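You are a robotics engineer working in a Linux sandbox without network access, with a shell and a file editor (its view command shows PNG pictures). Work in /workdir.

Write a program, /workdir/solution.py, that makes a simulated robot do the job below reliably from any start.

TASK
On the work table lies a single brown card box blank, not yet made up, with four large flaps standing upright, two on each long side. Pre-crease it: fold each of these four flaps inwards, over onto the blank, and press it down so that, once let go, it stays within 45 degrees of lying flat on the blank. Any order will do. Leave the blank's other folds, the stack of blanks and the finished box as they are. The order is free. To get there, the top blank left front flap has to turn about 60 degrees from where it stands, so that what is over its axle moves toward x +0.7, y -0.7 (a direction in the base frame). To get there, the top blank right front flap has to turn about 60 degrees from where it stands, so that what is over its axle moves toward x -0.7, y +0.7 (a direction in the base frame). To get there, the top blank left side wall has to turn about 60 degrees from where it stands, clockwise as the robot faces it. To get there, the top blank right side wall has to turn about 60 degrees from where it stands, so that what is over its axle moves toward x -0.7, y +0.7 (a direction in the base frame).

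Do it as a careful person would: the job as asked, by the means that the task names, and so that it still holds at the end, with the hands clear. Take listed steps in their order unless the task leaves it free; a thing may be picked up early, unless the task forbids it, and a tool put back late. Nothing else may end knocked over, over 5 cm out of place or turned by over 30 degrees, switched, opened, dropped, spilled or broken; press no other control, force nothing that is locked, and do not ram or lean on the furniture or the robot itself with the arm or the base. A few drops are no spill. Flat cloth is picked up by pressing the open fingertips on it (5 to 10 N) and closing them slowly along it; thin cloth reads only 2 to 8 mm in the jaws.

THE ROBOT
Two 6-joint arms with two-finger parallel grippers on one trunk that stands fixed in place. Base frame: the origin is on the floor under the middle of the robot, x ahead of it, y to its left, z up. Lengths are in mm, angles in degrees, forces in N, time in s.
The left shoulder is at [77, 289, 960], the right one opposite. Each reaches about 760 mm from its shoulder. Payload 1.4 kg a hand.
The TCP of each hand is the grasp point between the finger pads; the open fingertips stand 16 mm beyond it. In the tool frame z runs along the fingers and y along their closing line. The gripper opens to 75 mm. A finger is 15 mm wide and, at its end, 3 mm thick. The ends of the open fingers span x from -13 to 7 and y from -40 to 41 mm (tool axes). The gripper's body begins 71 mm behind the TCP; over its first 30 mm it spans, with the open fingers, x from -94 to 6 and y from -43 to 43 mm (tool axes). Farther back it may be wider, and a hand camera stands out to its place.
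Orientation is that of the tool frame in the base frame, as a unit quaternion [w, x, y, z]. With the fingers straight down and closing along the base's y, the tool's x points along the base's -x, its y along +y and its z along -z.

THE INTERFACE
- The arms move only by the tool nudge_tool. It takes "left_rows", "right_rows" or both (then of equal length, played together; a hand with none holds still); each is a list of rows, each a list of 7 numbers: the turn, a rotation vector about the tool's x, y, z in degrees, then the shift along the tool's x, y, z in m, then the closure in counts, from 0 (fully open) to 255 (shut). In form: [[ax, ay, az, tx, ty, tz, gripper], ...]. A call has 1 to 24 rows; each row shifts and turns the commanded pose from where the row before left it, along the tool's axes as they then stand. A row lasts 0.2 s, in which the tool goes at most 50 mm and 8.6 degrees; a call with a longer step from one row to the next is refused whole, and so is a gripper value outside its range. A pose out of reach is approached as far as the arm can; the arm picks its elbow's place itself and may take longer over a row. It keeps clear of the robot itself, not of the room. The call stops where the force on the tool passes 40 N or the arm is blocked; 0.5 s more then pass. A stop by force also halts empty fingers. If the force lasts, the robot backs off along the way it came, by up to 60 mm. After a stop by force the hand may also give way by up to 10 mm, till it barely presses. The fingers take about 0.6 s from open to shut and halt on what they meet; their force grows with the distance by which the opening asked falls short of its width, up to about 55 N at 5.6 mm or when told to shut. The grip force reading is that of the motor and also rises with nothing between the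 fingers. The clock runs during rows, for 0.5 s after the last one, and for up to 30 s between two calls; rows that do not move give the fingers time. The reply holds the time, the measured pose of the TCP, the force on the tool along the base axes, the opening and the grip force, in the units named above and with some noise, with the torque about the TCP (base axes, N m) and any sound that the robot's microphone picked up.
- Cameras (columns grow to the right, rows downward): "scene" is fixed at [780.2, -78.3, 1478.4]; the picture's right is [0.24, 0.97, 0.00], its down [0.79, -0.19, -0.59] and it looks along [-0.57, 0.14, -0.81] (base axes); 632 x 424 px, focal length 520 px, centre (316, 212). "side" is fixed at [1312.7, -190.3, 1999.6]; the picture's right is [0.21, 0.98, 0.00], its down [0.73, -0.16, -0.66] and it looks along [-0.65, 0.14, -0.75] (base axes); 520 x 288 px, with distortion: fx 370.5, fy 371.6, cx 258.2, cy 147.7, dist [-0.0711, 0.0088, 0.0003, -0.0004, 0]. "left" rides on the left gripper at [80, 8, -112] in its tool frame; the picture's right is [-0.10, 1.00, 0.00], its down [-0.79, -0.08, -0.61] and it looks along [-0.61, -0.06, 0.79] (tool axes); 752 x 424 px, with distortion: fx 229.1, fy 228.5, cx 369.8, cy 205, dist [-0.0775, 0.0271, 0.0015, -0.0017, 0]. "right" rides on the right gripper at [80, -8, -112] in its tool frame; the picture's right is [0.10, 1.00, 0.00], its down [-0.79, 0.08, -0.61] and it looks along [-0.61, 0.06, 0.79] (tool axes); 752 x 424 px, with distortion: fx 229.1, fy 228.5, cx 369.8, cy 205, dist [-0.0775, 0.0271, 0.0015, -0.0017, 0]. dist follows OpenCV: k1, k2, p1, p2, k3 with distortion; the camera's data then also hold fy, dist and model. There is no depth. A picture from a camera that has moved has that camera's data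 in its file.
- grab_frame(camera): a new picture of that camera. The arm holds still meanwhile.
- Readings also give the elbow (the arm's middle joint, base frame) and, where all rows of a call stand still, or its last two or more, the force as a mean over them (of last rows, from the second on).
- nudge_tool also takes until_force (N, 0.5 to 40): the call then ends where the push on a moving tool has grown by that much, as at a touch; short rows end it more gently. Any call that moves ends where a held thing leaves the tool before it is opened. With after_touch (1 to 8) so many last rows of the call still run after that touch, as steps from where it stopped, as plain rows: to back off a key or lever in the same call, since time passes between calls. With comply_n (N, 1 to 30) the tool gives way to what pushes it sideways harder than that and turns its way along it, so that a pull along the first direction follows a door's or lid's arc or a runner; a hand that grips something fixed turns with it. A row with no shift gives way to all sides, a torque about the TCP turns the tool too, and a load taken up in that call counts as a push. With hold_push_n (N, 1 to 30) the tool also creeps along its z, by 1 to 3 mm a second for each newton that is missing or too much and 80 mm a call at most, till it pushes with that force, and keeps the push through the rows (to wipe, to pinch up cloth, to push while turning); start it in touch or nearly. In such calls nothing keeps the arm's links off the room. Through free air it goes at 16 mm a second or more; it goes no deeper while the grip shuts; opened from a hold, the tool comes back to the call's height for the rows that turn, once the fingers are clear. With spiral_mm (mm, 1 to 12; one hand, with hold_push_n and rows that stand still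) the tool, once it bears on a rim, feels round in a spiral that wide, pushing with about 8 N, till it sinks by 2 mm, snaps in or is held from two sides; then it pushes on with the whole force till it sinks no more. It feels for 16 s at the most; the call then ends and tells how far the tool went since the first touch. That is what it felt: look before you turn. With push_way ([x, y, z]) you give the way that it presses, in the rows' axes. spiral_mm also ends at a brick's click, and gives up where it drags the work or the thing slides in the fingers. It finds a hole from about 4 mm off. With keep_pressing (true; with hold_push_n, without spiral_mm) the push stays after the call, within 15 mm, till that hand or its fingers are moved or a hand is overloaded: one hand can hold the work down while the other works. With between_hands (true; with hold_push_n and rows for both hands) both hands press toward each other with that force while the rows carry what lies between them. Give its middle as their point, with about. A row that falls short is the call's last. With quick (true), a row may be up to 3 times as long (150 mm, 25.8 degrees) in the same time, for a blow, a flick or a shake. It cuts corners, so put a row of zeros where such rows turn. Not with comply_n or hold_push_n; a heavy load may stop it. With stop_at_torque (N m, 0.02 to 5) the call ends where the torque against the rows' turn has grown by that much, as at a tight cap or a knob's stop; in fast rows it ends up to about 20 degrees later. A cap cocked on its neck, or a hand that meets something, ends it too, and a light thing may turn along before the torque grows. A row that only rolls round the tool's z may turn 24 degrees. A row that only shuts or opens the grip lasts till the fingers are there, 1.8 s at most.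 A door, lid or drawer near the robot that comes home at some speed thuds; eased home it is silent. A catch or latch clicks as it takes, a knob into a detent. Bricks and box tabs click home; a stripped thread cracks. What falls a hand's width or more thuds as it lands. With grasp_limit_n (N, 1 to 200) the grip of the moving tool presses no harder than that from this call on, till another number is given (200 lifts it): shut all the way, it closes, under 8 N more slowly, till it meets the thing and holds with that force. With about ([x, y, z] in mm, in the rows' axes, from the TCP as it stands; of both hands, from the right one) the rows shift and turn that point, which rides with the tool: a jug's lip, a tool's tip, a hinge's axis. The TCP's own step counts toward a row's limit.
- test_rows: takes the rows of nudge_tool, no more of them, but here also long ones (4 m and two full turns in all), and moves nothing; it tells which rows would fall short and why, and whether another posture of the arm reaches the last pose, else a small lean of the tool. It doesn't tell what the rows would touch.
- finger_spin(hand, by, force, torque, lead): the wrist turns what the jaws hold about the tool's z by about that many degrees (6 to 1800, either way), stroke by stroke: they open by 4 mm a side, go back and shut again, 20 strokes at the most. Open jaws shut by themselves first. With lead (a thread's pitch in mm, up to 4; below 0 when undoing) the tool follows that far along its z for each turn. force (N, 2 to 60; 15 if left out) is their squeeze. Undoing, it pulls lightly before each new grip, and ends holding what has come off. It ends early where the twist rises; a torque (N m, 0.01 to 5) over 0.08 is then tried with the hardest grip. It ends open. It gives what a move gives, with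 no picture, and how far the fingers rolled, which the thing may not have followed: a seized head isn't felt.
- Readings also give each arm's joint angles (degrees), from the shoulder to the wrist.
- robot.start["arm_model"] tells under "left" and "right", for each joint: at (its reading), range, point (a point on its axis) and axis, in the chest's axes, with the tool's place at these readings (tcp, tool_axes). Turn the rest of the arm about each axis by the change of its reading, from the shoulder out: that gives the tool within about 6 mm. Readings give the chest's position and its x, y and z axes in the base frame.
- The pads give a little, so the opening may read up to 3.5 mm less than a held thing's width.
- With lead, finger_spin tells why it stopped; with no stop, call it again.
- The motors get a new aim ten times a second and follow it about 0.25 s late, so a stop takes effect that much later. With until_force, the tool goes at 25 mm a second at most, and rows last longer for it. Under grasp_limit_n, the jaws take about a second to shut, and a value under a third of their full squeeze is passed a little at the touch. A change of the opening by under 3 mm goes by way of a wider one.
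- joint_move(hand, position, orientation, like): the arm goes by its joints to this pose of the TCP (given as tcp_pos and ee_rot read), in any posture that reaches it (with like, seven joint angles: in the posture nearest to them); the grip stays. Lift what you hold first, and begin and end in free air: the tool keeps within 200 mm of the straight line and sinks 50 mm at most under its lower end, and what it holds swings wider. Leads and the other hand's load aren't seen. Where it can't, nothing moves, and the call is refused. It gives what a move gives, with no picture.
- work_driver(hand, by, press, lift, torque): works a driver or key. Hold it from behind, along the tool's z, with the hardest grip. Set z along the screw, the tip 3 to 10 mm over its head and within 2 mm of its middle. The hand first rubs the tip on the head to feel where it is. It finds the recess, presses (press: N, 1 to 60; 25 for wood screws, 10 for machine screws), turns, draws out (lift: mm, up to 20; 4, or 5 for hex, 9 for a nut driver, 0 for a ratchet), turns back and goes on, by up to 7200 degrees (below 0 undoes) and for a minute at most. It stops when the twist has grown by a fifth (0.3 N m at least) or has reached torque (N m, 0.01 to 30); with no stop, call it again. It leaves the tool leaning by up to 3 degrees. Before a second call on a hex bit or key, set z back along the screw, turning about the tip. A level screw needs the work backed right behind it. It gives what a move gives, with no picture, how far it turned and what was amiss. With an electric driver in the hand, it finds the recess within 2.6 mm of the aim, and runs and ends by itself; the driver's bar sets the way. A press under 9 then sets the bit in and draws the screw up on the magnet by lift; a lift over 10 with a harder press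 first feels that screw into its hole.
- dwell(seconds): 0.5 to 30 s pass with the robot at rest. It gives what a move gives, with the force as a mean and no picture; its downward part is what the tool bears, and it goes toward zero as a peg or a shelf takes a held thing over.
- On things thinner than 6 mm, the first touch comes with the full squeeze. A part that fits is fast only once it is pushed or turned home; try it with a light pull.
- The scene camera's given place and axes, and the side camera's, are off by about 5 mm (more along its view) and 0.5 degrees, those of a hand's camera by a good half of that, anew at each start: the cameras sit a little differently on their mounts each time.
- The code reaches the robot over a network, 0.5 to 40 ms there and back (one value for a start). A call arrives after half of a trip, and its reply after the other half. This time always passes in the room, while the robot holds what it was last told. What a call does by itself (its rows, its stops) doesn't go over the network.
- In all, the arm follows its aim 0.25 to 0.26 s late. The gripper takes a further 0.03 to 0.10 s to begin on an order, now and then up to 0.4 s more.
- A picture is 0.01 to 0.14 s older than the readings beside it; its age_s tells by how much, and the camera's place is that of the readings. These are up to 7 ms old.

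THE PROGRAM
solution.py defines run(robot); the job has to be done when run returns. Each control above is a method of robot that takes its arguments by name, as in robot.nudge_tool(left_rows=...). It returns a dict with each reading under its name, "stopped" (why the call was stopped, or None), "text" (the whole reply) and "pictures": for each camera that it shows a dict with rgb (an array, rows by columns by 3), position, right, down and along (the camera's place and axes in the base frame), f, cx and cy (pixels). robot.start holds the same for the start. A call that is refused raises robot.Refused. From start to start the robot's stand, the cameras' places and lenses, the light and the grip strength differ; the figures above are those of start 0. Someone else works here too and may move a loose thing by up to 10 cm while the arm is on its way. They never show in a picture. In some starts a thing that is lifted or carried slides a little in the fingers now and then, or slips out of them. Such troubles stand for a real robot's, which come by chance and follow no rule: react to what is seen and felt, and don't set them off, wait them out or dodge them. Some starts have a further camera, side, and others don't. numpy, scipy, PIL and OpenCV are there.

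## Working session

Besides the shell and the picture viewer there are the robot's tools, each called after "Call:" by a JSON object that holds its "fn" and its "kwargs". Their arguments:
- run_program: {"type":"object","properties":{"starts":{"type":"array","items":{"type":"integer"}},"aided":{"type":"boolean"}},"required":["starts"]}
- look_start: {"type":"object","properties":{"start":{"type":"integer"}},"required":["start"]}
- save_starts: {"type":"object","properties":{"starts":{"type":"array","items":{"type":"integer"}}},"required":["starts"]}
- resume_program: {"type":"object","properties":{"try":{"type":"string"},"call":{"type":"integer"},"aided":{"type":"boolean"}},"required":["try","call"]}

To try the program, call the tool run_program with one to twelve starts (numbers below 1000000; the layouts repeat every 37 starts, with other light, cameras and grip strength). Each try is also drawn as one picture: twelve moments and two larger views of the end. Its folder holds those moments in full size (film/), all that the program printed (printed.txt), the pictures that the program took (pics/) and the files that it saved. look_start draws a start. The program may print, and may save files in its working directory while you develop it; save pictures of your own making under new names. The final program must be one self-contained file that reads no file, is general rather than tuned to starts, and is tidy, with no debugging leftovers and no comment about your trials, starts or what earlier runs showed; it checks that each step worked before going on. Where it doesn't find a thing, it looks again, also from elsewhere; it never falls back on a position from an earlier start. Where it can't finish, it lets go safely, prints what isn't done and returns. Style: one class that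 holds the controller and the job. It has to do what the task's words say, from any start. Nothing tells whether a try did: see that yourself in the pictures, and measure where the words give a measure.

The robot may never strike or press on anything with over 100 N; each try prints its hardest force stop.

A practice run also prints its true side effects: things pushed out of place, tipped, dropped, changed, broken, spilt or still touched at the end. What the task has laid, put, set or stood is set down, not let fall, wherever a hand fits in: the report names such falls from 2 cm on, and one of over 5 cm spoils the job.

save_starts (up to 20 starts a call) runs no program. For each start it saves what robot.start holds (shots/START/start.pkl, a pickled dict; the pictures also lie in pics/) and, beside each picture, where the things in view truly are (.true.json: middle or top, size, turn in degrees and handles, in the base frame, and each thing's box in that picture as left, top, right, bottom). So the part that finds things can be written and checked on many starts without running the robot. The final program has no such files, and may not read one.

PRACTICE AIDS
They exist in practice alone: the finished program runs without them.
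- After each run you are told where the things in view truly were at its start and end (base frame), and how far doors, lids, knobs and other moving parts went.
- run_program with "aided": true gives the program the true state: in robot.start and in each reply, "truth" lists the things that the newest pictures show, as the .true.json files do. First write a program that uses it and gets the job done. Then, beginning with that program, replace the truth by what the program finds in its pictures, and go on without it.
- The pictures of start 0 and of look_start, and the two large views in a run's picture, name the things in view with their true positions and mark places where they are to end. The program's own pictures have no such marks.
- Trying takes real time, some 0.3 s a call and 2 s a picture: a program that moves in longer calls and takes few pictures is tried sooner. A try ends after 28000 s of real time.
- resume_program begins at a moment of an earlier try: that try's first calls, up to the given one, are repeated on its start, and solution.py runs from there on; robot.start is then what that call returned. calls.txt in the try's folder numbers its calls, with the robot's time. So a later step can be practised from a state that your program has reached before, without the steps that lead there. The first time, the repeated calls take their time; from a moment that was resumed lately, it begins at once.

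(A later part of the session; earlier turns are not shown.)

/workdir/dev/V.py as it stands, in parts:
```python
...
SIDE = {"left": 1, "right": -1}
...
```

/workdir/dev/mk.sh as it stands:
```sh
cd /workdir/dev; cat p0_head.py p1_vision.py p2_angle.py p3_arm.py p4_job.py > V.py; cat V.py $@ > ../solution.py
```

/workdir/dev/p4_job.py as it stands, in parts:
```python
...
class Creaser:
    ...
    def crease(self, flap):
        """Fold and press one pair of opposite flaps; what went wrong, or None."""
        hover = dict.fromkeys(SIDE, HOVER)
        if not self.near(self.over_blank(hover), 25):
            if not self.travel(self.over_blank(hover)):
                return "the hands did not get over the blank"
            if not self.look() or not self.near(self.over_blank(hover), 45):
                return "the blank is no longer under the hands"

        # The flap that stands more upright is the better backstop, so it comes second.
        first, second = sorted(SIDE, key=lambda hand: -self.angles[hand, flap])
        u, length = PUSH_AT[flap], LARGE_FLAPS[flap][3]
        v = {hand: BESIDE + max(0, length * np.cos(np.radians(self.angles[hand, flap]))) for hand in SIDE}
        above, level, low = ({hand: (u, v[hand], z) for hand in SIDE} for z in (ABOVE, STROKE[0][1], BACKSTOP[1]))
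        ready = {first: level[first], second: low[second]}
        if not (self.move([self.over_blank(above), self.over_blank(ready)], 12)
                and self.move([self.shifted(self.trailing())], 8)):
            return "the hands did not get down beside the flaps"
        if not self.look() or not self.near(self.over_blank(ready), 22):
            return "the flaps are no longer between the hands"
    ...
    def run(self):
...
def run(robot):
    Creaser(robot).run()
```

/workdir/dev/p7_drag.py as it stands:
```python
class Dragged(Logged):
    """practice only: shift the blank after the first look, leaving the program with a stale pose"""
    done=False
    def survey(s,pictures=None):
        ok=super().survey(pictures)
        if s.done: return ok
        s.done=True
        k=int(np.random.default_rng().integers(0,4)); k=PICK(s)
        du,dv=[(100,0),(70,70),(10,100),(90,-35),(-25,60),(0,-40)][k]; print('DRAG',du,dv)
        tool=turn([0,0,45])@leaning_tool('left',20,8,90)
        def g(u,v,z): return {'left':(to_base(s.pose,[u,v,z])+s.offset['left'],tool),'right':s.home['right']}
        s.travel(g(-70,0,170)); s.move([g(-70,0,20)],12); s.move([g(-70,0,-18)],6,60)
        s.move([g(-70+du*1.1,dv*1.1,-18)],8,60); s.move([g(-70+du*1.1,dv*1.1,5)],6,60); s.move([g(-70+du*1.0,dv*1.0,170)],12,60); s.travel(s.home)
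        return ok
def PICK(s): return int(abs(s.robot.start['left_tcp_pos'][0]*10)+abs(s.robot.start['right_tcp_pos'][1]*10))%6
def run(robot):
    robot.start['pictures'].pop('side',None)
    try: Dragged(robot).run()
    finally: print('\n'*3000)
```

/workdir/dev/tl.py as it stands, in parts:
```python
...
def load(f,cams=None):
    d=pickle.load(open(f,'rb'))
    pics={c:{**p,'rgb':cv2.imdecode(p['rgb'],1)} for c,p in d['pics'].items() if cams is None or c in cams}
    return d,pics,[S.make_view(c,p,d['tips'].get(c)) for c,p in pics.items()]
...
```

```bash
cd /workdir; grep -v '^$' runs/016_start3/printed.txt | cut -c1-210
```

```text
LOOK 0 True [519.  49. 762.  45.] sc 104/0.97 ri 113/0.98 le 116/0.89 si 142/0.86 [ 0. -2. -1.] [-1. -0. -2.] [100. 100. 100. 100.] 0 | true [516.  50. 760.  45.] [100. 100. 100. 100.]
SURVEY True [100. 100. 100. 100.] set()
SPOIL {'left': array([4., 4., 4.]), 'right': array([ 4.,  4., -4.])} {'left': 2, 'right': 4}
 mv 8 l [-99. 115. 138.] lag 2 Fz 1 r [-100. -115.  144.] lag 4 Fz 2 [516.  50. 760.  45.] [100. 100. 100. 100.]
LOOK 1 True [520.  49. 763.  45.] sc 97/0.98 ri 105/0.95 le 130/0.92 si 145/0.87 [-1. -5.  2.] [ 2.  1. -1.] [100. 100. 100. 100.] 0 | true [516.  50. 760.  45.] [100. 100. 100. 100.]
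 mv 14 l [-100.  109.   62.] lag 4 Fz 2 r [-100. -114.   29.] lag 8 Fz 3 [516.  50. 760.  45.] [100. 100. 100. 100.]
 mv 15 l [-100.  110.   59.] lag 5 Fz 2 r [-100. -111.   21.] lag 8 Fz 3 [516.  50. 760.  45.] [100. 100. 100. 100.]
LOOK 2 True [519.  49. 763.  45.] sc 102/0.97 ri 107/0.89 le 100/0.82 si 141/0.88 [-2. -6.  2.] [ 1.  2. -3.] [100. 100. 100. 100.] 0 | true [516.  50. 760.  45.] [100. 100. 100. 100.]
 mv 20 l [-97. 115.  55.] lag 2 Fz -1 r [-100.  -82.    6.] lag 7 Fz -3 [512.  55. 760.  43.] [100. 101. 100. 100.]
 mv 22 l [-96.  72.  53.] lag 2 Fz 0 r [-100.  -82.    6.] lag 7 Fz -1 [512.  55. 760.  43.] [117. 101. 100. 100.]
At the front flaps the left hand did not get its flap down; looking again.
 mv 25 l [-96.  72. 127.] lag 9 Fz -2 r [-98. -80. 132.] lag 9 Fz -3 [515.  52. 760.  44.] [100. 100. 100. 100.]
LOOK 3 True [518.  51. 763.  44.] sc 102/0.98 ri 147/0.99 le 111/0.95 si 148/0.88 [-1. -5.  4.] [ 3.  1. -2.] [100. 100. 100. 100.] 1 | true [515.  52. 760.  44.] [100. 100. 100. 100.]
SURVEY True [ 99. 100. 100. 100.] set()
SPOIL {} {}
 mv 31 l [-101.  115.  138.] lag 2 Fz 0 r [-100. -114.  141.] lag 2 Fz -1 [515.  52. 760.  44.] [100. 100. 100. 100.]
LOOK 4 True [518.  51. 763.  44.] sc 95/0.92 ri 101/0.95 le 128/0.93 si 147/0.88 [-0. -3.  3.] [ 1.  1. -2.] [ 99. 100. 100. 100.] 0 | true [515.  52. 760.  44.] [100. 100. 100. 100.]
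 mv 37 l [-102.  109.   26.] lag 5 Fz 2 r [ -98. -113.   66.] lag 8 Fz 2 [515.  52. 760.  44.] [100. 100. 100. 100.]
 mv 38 l [-100.  109.   22.] lag 5 Fz -1 r [-100. -111.   57.] lag 8 Fz 2 [515.  52. 760.  44.] [100. 100. 100. 100.]
LOOK 5 True [517.  52. 762.  44.] sc 95/0.92 ri 103/0.93 le 79/0.75 si 142/0.87 [-1. -3.  1.] [ 1.  2. -4.] [ 99. 100. 100. 100.] 0 | true [515.  52. 760.  44.] [100. 100. 100. 100.]
 mv 42 l [-99.  93.  20.] lag 2 Fz -0 r [-100. -110.   57.] lag 7 Fz 2 [515.  52. 760.  44.] [100. 100. 100. 100.]
 mv 46 l [-99.  93.  20.] lag 2 Fz 1 r [-99. -38.   5.] lag 10 Fz 4 [510.  58. 760.  42.] [104. 176. 100. 100.]
 mv 47 l [-99.  93.  20.] lag 2 Fz 1 r [-97. -38.   5.] lag 15 Fz 4 [511.  59. 760.  42.] [104. 176. 100. 100.]
 mv 48 l [-99.  93.  20.] lag 2 Fz 0 r [-94. -38.   5.] lag 20 Fz 7 [511.  61. 760.  43.] [106. 176. 100. 100.]
 mv 51 l [-98. 111.  58.] lag 5 Fz 2 r [-94. -38.   5.] lag 20 Fz 6 [511.  61. 760.  43.] [100. 176. 100. 100.]
 mv 55 l [-97.  45.   9.] lag 10 Fz 5 r [-94. -38.   5.] lag 20 Fz 5 [512.  61. 760.  43.] [176. 176. 100. 100.]
 mv 56 l [-97.  45.   9.] lag 15 Fz 9 r [-94. -38.   4.] lag 20 Fz 5 [512.  61. 760.  43.] [176. 176. 100. 100.]
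 mv 59 l [-100.  111.  139.] lag 4 Fz 0 r [-101. -114.  132.] lag 8 Fz -4 [510.  60. 760.  42.] [169. 170. 100. 100.]
LOOK 6 True [513.  59. 763.  41.] sc 91/0.98 ri 110/0.97 le 156/0.95 si 152/0.88 [-1. -4.  2.] [ 1.  1. -2.] [170. 170. 100. 100.] 2 | true [510.  60. 760.  42.] [169. 170. 100. 100.]
SURVEY True [170. 170. 100. 100.] set()
SPOIL {'left': array([-4.,  4.,  4.]), 'right': array([ 4., -4., -4.])} {'left': 1, 'right': 6}
 mv 68 l [-21. 109.  62.] lag 4 Fz 2 r [ -18. -112.   31.] lag 9 Fz 3 [510.  60. 760.  42.] [169. 170. 100. 100.]
 mv 69 l [-20. 110.  58.] lag 4 Fz 2 r [ -19. -111.   23.] lag 10 Fz 1 [510.  60. 760.  42.] [169. 170. 100. 100.]
LOOK 7 True [513.  59. 762.  42.] sc 87/0.98 ri 88/0.95 le 142/0.88 si 133/0.88 [-2. -3.  1.] [ 0.  2. -3.] [170. 170. 100. 100.] 0 | true [510.  60. 760.  42.] [169. 170. 100. 100.]
 mv 73 l [-25. 117.  53.] lag 5 Fz -1 r [-18. -94.  12.] lag 5 Fz -1 [510.  60. 760.  42.] [169. 170. 100. 100.]
 mv 74 l [-24.  87.  60.] lag 3 Fz 0 r [-18. -93.  12.] lag 4 Fz 0 [510.  60. 760.  42.] [169. 170. 100. 100.]
At the side walls the left hand did not get its flap down; looking again.
 mv 78 l [-25.  88. 129.] lag 8 Fz -2 r [-21. -91. 127.] lag 14 Fz -3 [509.  61. 760.  42.] [169. 169. 100. 101.]
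LOOK 8 True [513.  60. 763.  41.] sc 87/0.98 ri 104/0.90 le 142/0.97 si 130/0.87 [-1. -4.  2.] [ 0.  2. -2.] [170. 170. 100. 100.] 1 | true [509.  61. 760.  42.] [169. 169. 100. 101.]
SURVEY True [170. 170.  99. 100.] set()
SPOIL {} {}
 mv 83 l [-100.  116.  139.] lag 1 Fz 1 r [ -99. -114.  134.] lag 6 Fz -2 [509.  61. 760.  42.] [169. 169. 100. 101.]
LOOK 9 True [513.  59. 762.  41.] sc 90/0.99 ri 108/0.96 le 157/0.96 si 155/0.90 [-2. -4.  3.] [ 1.  2. -4.] [170. 170.  99. 100.] 0 | true [509.  61. 760.  42.] [169. 169. 100. 101.]
 mv 90 l [-22. 109.  27.] lag 5 Fz 3 r [ -18. -111.   68.] lag 10 Fz 3 [509.  61. 760.  42.] [169. 169. 100. 101.]
 mv 91 l [-20. 109.  22.] lag 5 Fz 1 r [ -20. -110.   58.] lag 10 Fz 2 [509.  61. 760.  42.] [169. 169. 100. 101.]
LOOK 10 True [513.  60. 762.  41.] sc 87/0.99 ri 87/0.97 le 96/0.74 si 127/0.87 [-2. -1.  3.] [ 0.  2. -3.] [170. 170.  99. 100.] 0 | true [509.  61. 760.  42.] [169. 169. 100. 101.]
 mv 95 l [-20.  94.  19.] lag 3 Fz 1 r [ -21. -110.   55.] lag 7 Fz -0 [509.  61. 760.  42.] [169. 169. 100. 101.]
 mv 99 l [-20.  94.  20.] lag 3 Fz 0 r [-18. -42.   5.] lag 13 Fz 4 [504.  69. 760.  40.] [169. 169. 103. 176.]
 mv 100 l [-20.  94.  20.] lag 3 Fz 0 r [-16. -42.   5.] lag 18 Fz 4 [506.  70. 760.  40.] [169. 169. 103. 176.]
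 mv 100 l [-20.  94.  20.] lag 3 Fz 1 r [-14. -42.   4.] lag 23 Fz 5 [507.  72. 760.  40.] [169. 169. 104. 176.]
 mv 101 l [-20.  93.  20.] lag 3 Fz 1 r [-11. -41.   4.] lag 28 Fz 6 [508.  74. 760.  40.] [170. 169. 106. 176.]
 mv 104 l [-20. 111.  59.] lag 5 Fz 3 r [-11. -41.   4.] lag 28 Fz 6 [508.  74. 760.  40.] [170. 170. 100. 176.]
 mv 108 l [-19.  42.   8.] lag 10 Fz 3 r [-11. -41.   4.] lag 28 Fz 5 [508.  74. 760.  40.] [170. 170. 176. 176.]
 mv 109 l [-19.  42.   7.] lag 13 Fz 9 r [-11. -41.   4.] lag 28 Fz 5 [508.  74. 760.  40.] [170. 170. 176. 176.]
 mv 114 l [-101.  113.  139.] lag 2 Fz -0 r [ -98. -114.  134.] lag 7 Fz -1 [501.  70. 760.  38.] [169. 169. 169. 169.]
LOOK 11 True [505.  69. 764.  38.] sc 77/1.00 ri 110/0.97 le 154/0.97 si 138/0.87 [-2. -4.  2.] [ 1.  1. -1.] [170. 170. 170. 170.] 2 | true [501.  70. 760.  38.] [169. 169. 169. 169.]
SURVEY True [171. 168. 170. 168.] set()
 mv 122 l [-46. 197. 173.] lag 3 Fz -0 r [-292.  -44.  234.] lag 4 Fz 1 [501.  70. 760.  38.] [169. 169. 169. 169.]
Done: the left front flap stays 9 degrees off flat.
Done: the right front flap stays 12 degrees off flat.
Done: the left side wall stays 10 degrees off flat.
Done: the right side wall stays 12 degrees off flat.
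```

```bash
cd /workdir/dev; python - <<'E'
s=open('p4_job.py').read()
old="""        # The flap that stands more upright is the better backstop, so it comes second.
        first, second = sorted(SIDE, key=lambda hand: -self.angles[hand, flap])
"""
new="""        # A flap that already leans far in is a poor backstop, so it comes first.
        right_leans_more = self.angles["right", flap] > self.angles["left", flap] + 10
        first, second = ("right", "left") if right_leans_more else ("left", "right")
"""
assert old in s
s=s.replace(old,new)
open('p4_job.py','w').write(s)
E
sh mk.sh
cat > tb.py <<'E'
import pickle,copy,numpy as np,V,time
st=pickle.load(open('/workdir/shots/0/start.pkl','rb'))
class R:
    class Refused(Exception): pass
    def __init__(s,st): s.start=st; s.n=0
    def grab_frame(s,camera): return s.start
    def nudge_tool(s,**k):
        s.n+=1
        for h in ('left','right'):
            r=np.array(k[h+'_rows']); assert len(r)<=24 and np.linalg.norm(r[:,3:6],axis=1).max()<=0.05 and np.linalg.norm(r[:,:3],axis=1).max()<=8.6
        return dict(s.start,stopped=None,text='')
    def joint_move(s,**k): raise s.Refused('no')
rng=np.random.default_rng(0)
for name,f in dict(black=lambda a:a*0,white=lambda a:a*0+255,noise=lambda a:rng.integers(0,255,a.shape).astype(np.uint8),flip=lambda a:a[::-1].copy(),stuck=lambda a:a).items():
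    s2=copy.deepcopy(st)
    for p in s2['pictures'].values(): p['rgb']=f(p['rgb'])
    t=time.time(); print('---',name); r=R(s2); V.run(r); print(r.n,round(time.time()-t))
E
timeout 550 python tb.py 2>&1 | cut -c1-160 | uniq; sh mk.sh p9_log.py p7_drag.py
```

```text
--- black
Gave up: the blank could not be found in the pictures.
NOT done: the left front flap stands about 80 degrees off flat.
NOT done: the right front flap stands about 80 degrees off flat.
NOT done: the left side wall stands about 80 degrees off flat.
NOT done: the right side wall stands about 80 degrees off flat.
5 7
--- white
Gave up: the blank could not be found in the pictures.
NOT done: the left front flap stands about 80 degrees off flat.
NOT done: the right front flap stands about 80 degrees off flat.
NOT done: the left side wall stands about 80 degrees off flat.
NOT done: the right side wall stands about 80 degrees off flat.
5 9
--- noise
Gave up: the blank could not be found in the pictures.
NOT done: the left front flap stands about 80 degrees off flat.
NOT done: the right front flap stands about 80 degrees off flat.
NOT done: the left side wall stands about 80 degrees off flat.
NOT done: the right side wall stands about 80 degrees off flat.
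5 11
--- flip
Gave up: the blank could not be found in the pictures.
NOT done: the left front flap stands about 80 degrees off flat.
NOT done: the right front flap stands about 80 degrees off flat.
NOT done: the left side wall stands about 80 degrees off flat.
NOT done: the right side wall stands about 80 degrees off flat.
5 10
--- stuck
At the front flaps the hands did not get over the blank; looking again.
Gave up: the front flaps were not both seen to stay down.
NOT done: the left front flap stands about 80 degrees off flat.
NOT done: the right front flap stands about 80 degrees off flat.
NOT done: the left side wall stands about 80 degrees off flat.
NOT done: the right side wall stands about 80 degrees off flat.
17 32
```

Call:
{"fn": "run_program", "kwargs": {"starts": [12,3,0], "aided": true}}

```text
start 12: the program ran to its end; ended at 110 s after 58 calls; force stops 0; side effects: blank was pushed out of place; picture: runs/017_start12/film.png
truly, at the start (base frame, mm): top blank left front flap middle [392.0, 35.0, 801.0], turned to 99.8 degrees (shut 90.0, open 0.0); top blank right front flap middle [502.0, -75.0, 801.0], turned to 99.8 degrees (shut 90.0, open 0.0); top blank left side wall middle [460.0, 106.0, 800.0], turned to 99.9 degrees (shut 90.0, open 0.0); top blank right side wall middle [572.0, -6.0, 800.0], turned to 99.9 degrees (shut 90.0, open 0.0); top blank front wall middle [447.0, -20.0, 760.0], turned to 0.0 degrees (shut 90.0, open 0.0); top blank left back flap middle [516.0, 189.0, 770.0], turned to 35.9 degrees (shut 90.0, open 0.0); top blank middle [516.0, 50.0, 760.0], turned -45.0 degrees; top blank back wall middle [586.0, 119.0, 760.0], turned to -0.0 degrees (shut 90.0, open 0.0); top blank left lid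 flap middle [585.0, 262.0, 770.0], turned to 37.8 degrees (shut 90.0, open 0.0); top blank lid middle [656.0, 190.0, 760.0], turned to -0.0 degrees (shut 90.0, open 0.0); top blank right back flap middle [656.0, 49.0, 769.0], turned to 28.9 degrees (shut 90.0, open 0.0); top blank left lip tab middle [640.0, 315.0, 770.0], turned to 36.2 degrees (shut 90.0, open 0.0)
truly, at the end (base frame, mm): top blank left front flap middle [501.0, 52.0, 768.0], turned to 169.5 degrees (shut 90.0, open 0.0); top blank right front flap middle [563.0, -9.0, 768.0], turned to 169.4 degrees (shut 90.0, open 0.0); top blank left side wall middle [568.0, 124.0, 768.0], turned to 169.4 degrees (shut 90.0, open 0.0); top blank right side wall middle [634.0, 59.0, 768.0], turned to 169.3 degrees (shut 90.0, open 0.0); top blank front wall middle [532.0, 22.0, 760.0], turned to 0.0 degrees (shut 90.0, open 0.0); top blank middle [601.0, 92.0, 760.0], turned -44.0 degrees; top blank left back flap middle [600.0, 231.0, 770.0], turned to 36.1 degrees (shut 90.0, open 0.0); top blank back wall middle [670.0, 162.0, 760.0], turned to -0.0 degrees (shut 90.0, open 0.0)
truly, parts that move: top blank left front flap turns from 90 (shut) to 0 (open) degrees: 99.8 at the start, 99.8 to 176 on the way, 169.5 at the end; top blank right front flap turns from 90 (shut) to 0 (open) degrees: 99.8 at the start, 99.8 to 176 on the way, 169.4 at the end; top blank left side wall turns from 90 (shut) to 0 (open) degrees: 99.9 at the start, 99.9 to 176 on the way, 169.4 at the end; top blank right side wall turns from 90 (shut) to 0 (open) degrees: 99.9 at the start, 99.9 to 176 on the way, 169.3 at the end; top blank front wall turns from 90 (shut) to 0 (open) degrees: 0 at the start, 0 to 0.1 on the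 way, 0 at the end; top blank left back flap turns from 90 (shut) to 0 (open) degrees: 35.9 at the start, 35.9 to 36.1 on the way, 36.1 at the end; top blank back wall turns from 90 (shut) to 0 (open) degrees: -0 at the start, -0 to -0 on the way, -0 at the end; top blank left lid flap turns from 90 (shut) to 0 (open) degrees: 37.8 at the start, 37.8 to 37.9 on the way, 37.9 at the end

start 3: the program ran to its end; ended at 110 s after 58 calls; force stops 0; side effects: blank was pushed out of place; picture: runs/017_start3/film.png
truly, at the start (base frame, mm): top blank left front flap middle [392.0, 35.0, 801.0], turned to 99.8 degrees (shut 90.0, open 0.0); top blank right front flap middle [502.0, -75.0, 801.0], turned to 99.8 degrees (shut 90.0, open 0.0); top blank left side wall middle [460.0, 106.0, 800.0], turned to 99.9 degrees (shut 90.0, open 0.0); top blank right side wall middle [572.0, -6.0, 800.0], turned to 99.9 degrees (shut 90.0, open 0.0); top blank left back flap middle [516.0, 189.0, 770.0], turned to 35.9 degrees (shut 90.0, open 0.0); top blank middle [516.0, 50.0, 760.0], turned -45.0 degrees; top blank front wall middle [447.0, -20.0, 760.0], turned to 0.0 degrees (shut 90.0, open 0.0); top blank left lid flap middle [585.0, 262.0, 770.0], turned to 37.8 degrees (shut 90.0, open 0.0); top blank back wall middle [586.0, 119.0, 760.0], turned to -0.0 degrees (shut 90.0, open 0.0); top blank lid middle [656.0, 190.0, 760.0], turned to -0.0 degrees (shut 90.0, open 0.0); top blank left lip tab middle [640.0, 315.0, 770.0], turned to 36.2 degrees (shut 90.0, open 0.0); top blank right back flap middle [656.0, 49.0, 769.0], turned to 28.9 degrees (shut 90.0, open 0.0); top blank lid lip middle [710.0, 244.0, 760.0], turned to 0.0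 degrees (shut 90.0, open 0.0); top blank right lid flap middle [729.0, 117.0, 768.0], turned to 27.9 degrees (shut 90.0, open 0.0)
truly, at the end (base frame, mm): top blank left front flap middle [493.0, 83.0, 768.0], turned to 169.4 degrees (shut 90.0, open 0.0); top blank right front flap middle [553.0, 19.0, 768.0], turned to 169.4 degrees (shut 90.0, open 0.0); top blank left side wall middle [563.0, 152.0, 768.0], turned to 169.5 degrees (shut 90.0, open 0.0); top blank right side wall middle [626.0, 85.0, 768.0], turned to 169.4 degrees (shut 90.0, open 0.0); top blank front wall middle [523.0, 51.0, 760.0], turned to 0.0 degrees (shut 90.0, open 0.0); top blank left back flap middle [599.0, 257.0, 770.0], turned to 36.1 degrees (shut 90.0, open 0.0); top blank middle [594.0, 118.0, 760.0], turned -47.0 degrees; top blank back wall middle [666.0, 186.0, 760.0], turned to -0.0 degrees (shut 90.0, open 0.0); top blank left lid flap middle [669.0, 328.0, 770.0], turned to 37.9 degrees (shut 90.0, open 0.0); top blank right back flap middle [735.0, 114.0, 769.0], turned to 28.8 degrees (shut 90.0, open 0.0); top blank lid middle [739.0, 254.0, 760.0], turned to -0.0 degrees (shut 90.0, open 0.0)
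truly, parts that move: top blank left front flap turns from 90 (shut) to 0 (open) degrees: 99.8 at the start, 99.8 to 176 on the way, 169.4 at the end; top blank right front flap turns from 90 (shut) to 0 (open) degrees: 99.8 at the start, 99.8 to 176 on the way, 169.4 at the end; top blank left side wall turns from 90 (shut) to 0 (open) degrees: 99.9 at the start, 99.9 to 176 on the way, 169.5 at the end; top blank right side wall turns from 90 (shut) to 0 (open) degrees: 99.9 at the start, 99.9 to 176 on the way, 169.4 at the end; top blank left back flap turns from 90 (shut) to 0 (open) degrees: 35.9 at the start, 35.9 to 36.1 on the way, 36.1 at the end; top blank front wall turns from 90 (shut) to 0 (open) degrees: 0 at the start, 0 to 0 on the way, 0 at the end; top blank left lid flap turns from 90 (shut) to 0 (open) degrees: 37.8 at the start, 37.8 to 37.9 on the way, 37.9 at the end; top blank back wall turns from 90 (shut) to 0 (open) degrees: -0 at the start, -0 to -0 on the way, -0 at the end

start 0: the program ran to its end; ended at 98 s after 51 calls; force stops 0; side effects: blank was pushed out of place; picture: runs/017_start0/film.png
truly, at the start (base frame, mm): top blank left front flap middle [392.0, 35.0, 801.0], turned to 99.8 degrees (shut 90.0, open 0.0); top blank right front flap middle [502.0, -75.0, 801.0], turned to 99.8 degrees (shut 90.0, open 0.0); top blank left side wall middle [460.0, 105.0, 800.0], turned to 99.9 degrees (shut 90.0, open 0.0); top blank right side wall middle [572.0, -6.0, 800.0], turned to 99.9 degrees (shut 90.0, open 0.0); top blank front wall middle [447.0, -20.0, 760.0], turned to 0.0 degrees (shut 90.0, open 0.0); top blank left back flap middle [516.0, 189.0, 770.0], turned to 35.9 degrees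 (shut 90.0, open 0.0); top blank middle [516.0, 49.0, 760.0], turned -45.0 degrees; top blank back wall middle [586.0, 119.0, 760.0], turned to -0.0 degrees (shut 90.0, open 0.0); top blank left lid flap middle [585.0, 261.0, 770.0], turned to 37.8 degrees (shut 90.0, open 0.0); top blank right back flap middle [656.0, 49.0, 769.0], turned to 28.9 degrees (shut 90.0, open 0.0); top blank lid middle [656.0, 190.0, 760.0], turned to -0.0 degrees (shut 90.0, open 0.0); top blank left lip tab middle [640.0, 315.0, 770.0], turned to 36.2 degrees (shut 90.0, open 0.0)
truly, at the end (base frame, mm): top blank left front flap middle [418.0, 108.0, 768.0], turned to 169.4 degrees (shut 90.0, open 0.0); top blank right front flap middle [476.0, 42.0, 768.0], turned to 169.4 degrees (shut 90.0, open 0.0); top blank left side wall middle [490.0, 175.0, 768.0], turned to 169.4 degrees (shut 90.0, open 0.0); top blank right side wall middle [551.0, 105.0, 768.0], turned to 169.4 degrees (shut 90.0, open 0.0); top blank front wall middle [447.0, 75.0, 760.0], turned to 0.0 degrees (shut 90.0, open 0.0); top blank middle [520.0, 140.0, 760.0], turned -49.0 degrees; top blank left back flap middle [529.0, 279.0, 770.0], turned to 36.1 degrees (shut 90.0, open 0.0); top blank back wall middle [594.0, 205.0, 760.0], turned to -0.0 degrees (shut 90.0, open 0.0); top blank right back flap middle [660.0, 131.0, 769.0], turned to 28.8 degrees (shut 90.0, open 0.0); top blank left lid flap middle [602.0, 347.0, 770.0], turned to 37.9 degrees (shut 90.0, open 0.0)
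truly, parts that move: top blank left front flap turns from 90 (shut) to 0 (open) degrees: 99.8 at the start, 99.8 to 176 on the way, 169.4 at the end; top blank right front flap turns from 90 (shut) to 0 (open) degrees: 99.8 at the start, 99.8 to 176 on the way, 169.4 at the end; top blank left side wall turns from 90 (shut) to 0 (open) degrees: 99.9 at the start, 99.9 to 176 on the way, 169.4 at the end; top blank right side wall turns from 90 (shut) to 0 (open) degrees: 99.9 at the start, 99.9 to 176 on the way, 169.4 at the end; top blank front wall turns from 90 (shut) to 0 (open) degrees: 0 at the start, 0 to 0.1 on the way, 0 at the end; top blank left back flap turns from 90 (shut) to 0 (open) degrees: 35.9 at the start, 35.9 to 36.1 on the way, 36.1 at the end; top blank back wall turns from 90 (shut) to 0 (open) degrees: -0 at the start, -0 to -0 on the way, -0 at the end; top blank left lid flap turns from 90 (shut) to 0 (open) degrees: 37.8 at the start, 37.8 to 37.9 on the way, 37.9 at the end
```

```bash
cd /workdir; for d in runs/017_start*; do echo == $d; grep -E "^(DRAG|At the|MOVE|Gave|Done|NOT|The hands)" $d/printed.txt | cut -c1-200; done
sh dev/mk.sh; wc solution.py; awk 'length>120{print FILENAME": "FNR": "length}' solution.py; python -m pyflakes solution.py 2>&1 | head; python - <<'E'
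import ast,re
src=open('/workdir/solution.py').read(); t=ast.parse(src)
names=[]
for n in ast.walk(t):
    if isinstance(n,(ast.FunctionDef,ast.ClassDef)): names.append(n.name)
for n in t.body:
    if isinstance(n,ast.Assign):
        for x in ast.walk(n.targets[0]):
            if isinstance(x,ast.Name): names.append(x.id)
    if isinstance(n,(ast.Import,ast.ImportFrom)): names+= [a.asname or a.name for a in n.names]
print('used once only:',[k for k in names if len(re.findall(r'\b'+k+r'\b',src))<2])
print('classes:',[n.name for n in t.body if isinstance(n,ast.ClassDef)])
print(re.findall(r'.*(?:open\(|pickle|truth|imwrite|np\.load|np\.save).*',src))
E
grep -n -B3 '^# -----' solution.py | head -50
```

```text
== runs/017_start0
DRAG 70 70
At the front flaps the blank is no longer under the hands; looking again.
Done: the left front flap stays 10 degrees off flat.
Done: the right front flap stays 12 degrees off flat.
Done: the left side wall stays 10 degrees off flat.
Done: the right side wall stays 12 degrees off flat.
== runs/017_start12
DRAG 90 -35
MOVE TROUBLE None ["left hand out of reach, approached as far as the arm can: row 10 (row 10: the arm can't take that pose from this posture; short by 11.0 mm and 0.0 degrees)"]
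At the front flaps the blank is no longer under the hands; looking again.
Done: the left front flap stays 10 degrees off flat.
Done: the right front flap stays 12 degrees off flat.
Done: the left side wall stays 10 degrees off flat.
Done: the right side wall stays 12 degrees off flat.
== runs/017_start3
DRAG 100 0
At the front flaps the blank is no longer under the hands; looking again.
Done: the left front flap stays 10 degrees off flat.
Done: the right front flap stays 12 degrees off flat.
Done: the left side wall stays 10 degrees off flat.
Done: the right side wall stays 12 degrees off flat.
  670  4254 34123 solution.py
python3.13: No module named pyflakes
used once only: ['__init__']
classes: ['Creaser']
[]
52-ROUNDS = 8
53-
54-
55:# ---------------------------------------------------------------- model of the blank
--
116-    return ((reach > 0) & (reach < up_to) & (np.abs(a - 0.5) < 0.52) & (np.abs(b - 0.5) < 0.5)).any(1)
117-
118-
119:# ---------------------------------------------------------------- pictures
--
190-    return points[keep], pixels[keep], normals[keep]
191-
192-
193:# ---------------------------------------------------------------- finding the blank
--
302-    return fit_outline(good, pose, angles, (4, 3, 3)), good
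303-
304-
305:# ---------------------------------------------------------------- measuring the flaps
--
346-    return measured
347-
348-
349:# ---------------------------------------------------------------- the arms
--
424-    return chosen
425-
426-
427:# ---------------------------------------------------------------- controller and job
```

Call:
{"fn": "run_program", "kwargs": {"starts": [111,112,113,151,155,162,191,200,211,231,243,255]}}

```text
start 111: the program ran to its end; ended at 78 s after 43 calls; force stops 0; side effects: none; picture: runs/018_start111/film.png
truly, at the start (base frame, mm): top blank left front flap middle [392.0, 35.0, 801.0], turned to 99.8 degrees (shut 90.0, open 0.0); top blank right front flap middle [502.0, -75.0, 801.0], turned to 99.8 degrees (shut 90.0, open 0.0); top blank left side wall middle [460.0, 106.0, 800.0], turned to 99.9 degrees (shut 90.0, open 0.0); top blank right side wall middle [572.0, -6.0, 800.0], turned to 99.9 degrees (shut 90.0, open 0.0); top blank front wall middle [447.0, -20.0, 760.0], turned to 0.0 degrees (shut 90.0, open 0.0); top blank left back flap middle [516.0, 189.0, 770.0], turned to 35.9 degrees (shut 90.0, open 0.0); top blank middle [516.0, 50.0, 760.0], turned -45.0 degrees; top blank back wall middle [586.0, 119.0, 760.0], turned to -0.0 degrees (shut 90.0, open 0.0); top blank left lid flap middle [585.0, 262.0, 770.0], turned to 37.8 degrees (shut 90.0, open 0.0); top blank lid middle [656.0, 190.0, 760.0], turned to -0.0 degrees (shut 90.0, open 0.0); top blank right back flap middle [656.0, 49.0, 769.0], turned to 28.9 degrees (shut 90.0, open 0.0); top blank left lip tab middle [640.0, 315.0, 770.0], turned to 36.2 degrees (shut 90.0, open 0.0)
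truly, at the end (base frame, mm): top blank left front flap middle [405.0, 23.0, 768.0], turned to 169.4 degrees (shut 90.0, open 0.0); top blank right front flap middle [462.0, -43.0, 768.0], turned to 169.4 degrees (shut 90.0, open 0.0); top blank left side wall middle [477.0, 89.0, 768.0], turned to 169.3 degrees (shut 90.0, open 0.0); top blank right side wall middle [538.0, 20.0, 768.0], turned to 169.4 degrees (shut 90.0, open 0.0); top blank front wall middle [434.0, -10.0, 760.0], turned to 0.0 degrees (shut 90.0, open 0.0); top blank left back flap middle [517.0, 194.0, 770.0], turned to 36.1 degrees (shut 90.0, open 0.0); top blank middle [507.0, 55.0, 760.0], turned -49.0 degrees; top blank back wall middle [582.0, 120.0, 760.0], turned to -0.0 degrees (shut 90.0, open 0.0); top blank left lid flap middle [590.0, 262.0, 770.0], turned to 37.9 degrees (shut 90.0, open 0.0); top blank right back flap middle [647.0, 45.0, 769.0], turned to 28.8 degrees (shut 90.0, open 0.0); top blank lid middle [657.0, 185.0, 760.0], turned to -0.0 degrees (shut 90.0, open 0.0)
truly, parts that move: top blank left front flap turns from 90 (shut) to 0 (open) degrees: 99.8 at the start, 99.8 to 176 on the way, 169.4 at the end; top blank right front flap turns from 90 (shut) to 0 (open) degrees: 99.8 at the start, 99.8 to 176 on the way, 169.4 at the end; top blank left side wall turns from 90 (shut) to 0 (open) degrees: 99.9 at the start, 99.9 to 176 on the way, 169.3 at the end; top blank right side wall turns from 90 (shut) to 0 (open) degrees: 99.9 at the start, 99.9 to 176 on the way, 169.4 at the end; top blank front wall turns from 90 (shut) to 0 (open) degrees: 0 at the start, 0 to 0.1 on the way, 0 at the end; top blank left back flap turns from 90 (shut) to 0 (open)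 degrees: 35.9 at the start, 35.9 to 36.1 on the way, 36.1 at the end; top blank back wall turns from 90 (shut) to 0 (open) degrees: -0 at the start, -0 to -0 on the way, -0 at the end; top blank left lid flap turns from 90 (shut) to 0 (open) degrees: 37.8 at the start, 37.8 to 37.9 on the way, 37.9 at the end
Done: the left front flap stays 10 degrees off flat.
Done: the right front flap stays 10 degrees off flat.
Done: the left side wall stays 10 degrees off flat.
Done: the right side wall stays 10 degrees off flat.

start 112: the program ran to its end; ended at 82 s after 45 calls; force stops 0; side effects: none; picture: runs/018_start112/film.png
truly, at the start (base frame, mm): top blank left front flap middle [321.0, 106.0, 801.0], turned to 99.8 degrees (shut 90.0, open 0.0); top blank right front flap middle [431.0, -4.0, 801.0], turned to 99.8 degrees (shut 90.0, open 0.0); top blank left side wall middle [390.0, 176.0, 800.0], turned to 99.9 degrees (shut 90.0, open 0.0); top blank right side wall middle [501.0, 64.0, 800.0], turned to 99.9 degrees (shut 90.0, open 0.0); top blank front wall middle [376.0, 51.0, 760.0], turned to 0.0 degrees (shut 90.0, open 0.0); top blank left back flap middle [446.0, 260.0, 770.0], turned to 35.9 degrees (shut 90.0, open 0.0); top blank middle [445.0, 120.0, 760.0], turned -45.0 degrees; top blank back wall middle [515.0, 190.0, 760.0], turned to -0.0 degrees (shut 90.0, open 0.0); top blank left lid flap middle [514.0, 332.0, 770.0], turned to 37.8 degrees (shut 90.0, open 0.0); top blank right back flap middle [586.0, 120.0, 769.0], turned to 28.9 degrees (shut 90.0, open 0.0); top blank lid middle [586.0, 261.0, 760.0], turned to -0.0 degrees (shut 90.0, open 0.0); top blank left lip tab middle [569.0, 386.0, 770.0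], turned to 36.2 degrees (shut 90.0, open 0.0); top blank right lid flap middle [658.0, 188.0, 768.0], turned to 27.9 degrees (shut 90.0, open 0.0)
truly, at the end (base frame, mm): top blank left front flap middle [355.0, 81.0, 768.0], turned to 169.5 degrees (shut 90.0, open 0.0); top blank right front flap middle [416.0, 18.0, 768.0], turned to 169.5 degrees (shut 90.0, open 0.0); top blank left side wall middle [423.0, 151.0, 768.0], turned to 169.3 degrees (shut 90.0, open 0.0); top blank right side wall middle [488.0, 85.0, 768.0], turned to 169.4 degrees (shut 90.0, open 0.0); top blank front wall middle [385.0, 50.0, 760.0], turned to 0.0 degrees (shut 90.0, open 0.0); top blank left back flap middle [458.0, 257.0, 770.0], turned to 36.1 degrees (shut 90.0, open 0.0); top blank middle [456.0, 118.0, 760.0], turned -46.0 degrees; top blank back wall middle [526.0, 186.0, 760.0], turned to -0.0 degrees (shut 90.0, open 0.0); top blank left lid flap middle [527.0, 329.0, 770.0], turned to 37.9 degrees (shut 90.0, open 0.0); top blank right back flap middle [596.0, 115.0, 769.0], turned to 28.8 degrees (shut 90.0, open 0.0); top blank lid middle [598.0, 256.0, 760.0], turned to -0.0 degrees (shut 90.0, open 0.0); top blank left lip tab middle [583.0, 381.0, 770.0], turned to 36.1 degrees (shut 90.0, open 0.0)
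truly, parts that move: top blank left front flap turns from 90 (shut) to 0 (open) degrees: 99.8 at the start, 99.8 to 176 on the way, 169.5 at the end; top blank right front flap turns from 90 (shut) to 0 (open) degrees: 99.8 at the start, 99.8 to 176 on the way, 169.5 at the end; top blank left side wall turns from 90 (shut) to 0 (open) degrees: 99.9 at the start, 99.9 to 176 on the way, 169.3 at the end; top blank right side wall turns from 90 (shut) to 0 (open) degrees: 99.9 at the start, 99.9 to 176 on the way, 169.4 at the end; top blank front wall turns from 90 (shut) to 0 (open) degrees: 0 at the start, 0 to 0.1 on the way, 0 at the end; top blank left back flap turns from 90 (shut) to 0 (open) degrees: 35.9 at the start, 35.9 to 36.1 on the way, 36.1 at the end; top blank back wall turns from 90 (shut) to 0 (open) degrees: -0 at the start, -0 to -0 on the way, -0 at the end; top blank left lid flap turns from 90 (shut) to 0 (open) degrees: 37.8 at the start, 37.8 to 37.9 on the way, 37.9 at the end
Done: the left front flap stays 10 degrees off flat.
Done: the right front flap stays 12 degrees off flat.
Done: the left side wall stays 9 degrees off flat.
Done: the right side wall stays 12 degrees off flat.

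start 113: the program ran to its end; ended at 80 s after 42 calls; force stops 0; side effects: none; picture: runs/018_start113/film.png
truly, at the start (base frame, mm): top blank left front flap middle [356.0, 70.0, 801.0], turned to 99.8 degrees (shut 90.0, open 0.0); top blank right front flap middle [466.0, -39.0, 801.0], turned to 99.8 degrees (shut 90.0, open 0.0); top blank left side wall middle [425.0, 141.0, 800.0], turned to 99.9 degrees (shut 90.0, open 0.0); top blank right side wall middle [537.0, 29.0, 800.0], turned to 99.9 degrees (shut 90.0, open 0.0); top blank front wall middle [412.0, 16.0, 760.0], turned to 0.0 degrees (shut 90.0, open 0.0); top blank left back flap middle [481.0, 224.0, 770.0], turned to 35.9 degrees (shut 90.0, open 0.0); top blank middle [481.0, 85.0, 760.0], turned -45.0 degrees; top blank back wall middle [551.0, 155.0, 760.0], turned to -0.0 degrees (shut 90.0, open 0.0); top blank left lid flap middle [549.0, 297.0, 770.0], turned to 37.8 degrees (shut 90.0, open 0.0); top blank lid middle [621.0, 225.0, 760.0], turned to -0.0 degrees (shut 90.0, open 0.0); top blank right back flap middle [621.0, 85.0, 769.0], turned to 28.9 degrees (shut 90.0, open 0.0); top blank left lip tab middle [604.0, 350.0, 770.0], turned to 36.2 degrees (shut 90.0, open 0.0); top blank lid lip middle [675.0, 279.0, 760.0], turned to 0.0 degrees (shut 90.0, open 0.0); top blank right lid flap middle [694.0, 153.0, 768.0], turned to 27.9 degrees (shut 90.0, open 0.0); top blank right lip tab middle [747.0, 208.0, 769.0], turned to 30.9 degrees (shut 90.0, open 0.0); kraft box front wall middle [744.0, 36.0, 801.0], turned to 90.3 degrees (shut 90.0, open 0.0)
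truly, at the end (base frame, mm): top blank left front flap middle [380.0, 46.0, 768.0], turned to 169.4 degrees (shut 90.0, open 0.0); top blank right front flap middle [441.0, -17.0, 768.0], turned to 169.4 degrees (shut 90.0, open 0.0); top blank left side wall middle [449.0, 116.0, 768.0], turned to 169.3 degrees (shut 90.0, open 0.0); top blank right side wall middle [513.0, 50.0, 768.0], turned to 169.4 degrees (shut 90.0, open 0.0); top blank front wall middle [411.0, 15.0, 760.0], turned to 0.0 degrees (shut 90.0, open 0.0); top blank left back flap middle [483.0, 222.0, 770.0], turned to 36.1 degrees (shut 90.0, open 0.0); top blank middle [481.0, 83.0, 760.0], turned -46.0 degrees; top blank back wall middle [552.0, 152.0, 760.0], turned to -0.0 degrees (shut 90.0, open 0.0); top blank left lid flap middle [553.0, 294.0, 770.0], turned to 37.9 degrees (shut 90.0, open 0.0); top blank lid middle [623.0, 221.0, 760.0], turned to -0.0 degrees (shut 90.0, open 0.0); top blank right back flap middle [621.0, 80.0, 769.0], turned to 28.8 degrees (shut 90.0, open 0.0); top blank left lip tab middle [608.0, 347.0, 770.0], turned to 36.1 degrees (shut 90.0, open 0.0); top blank lid lip middle [678.0, 274.0, 760.0], turned to 0.0 degrees (shut 90.0, open 0.0); top blank right lid flap middle [695.0, 147.0, 768.0], turned to 27.8 degrees (shut 90.0, open 0.0); kraft box lid lip middle [738.0, 37.0, 824.0], turned to 79.0 degrees (shut 90.0, open 0.0); top blank right lip tab middle [749.0, 202.0, 769.0], turned to 30.9 degrees (shut 90.0, open 0.0)
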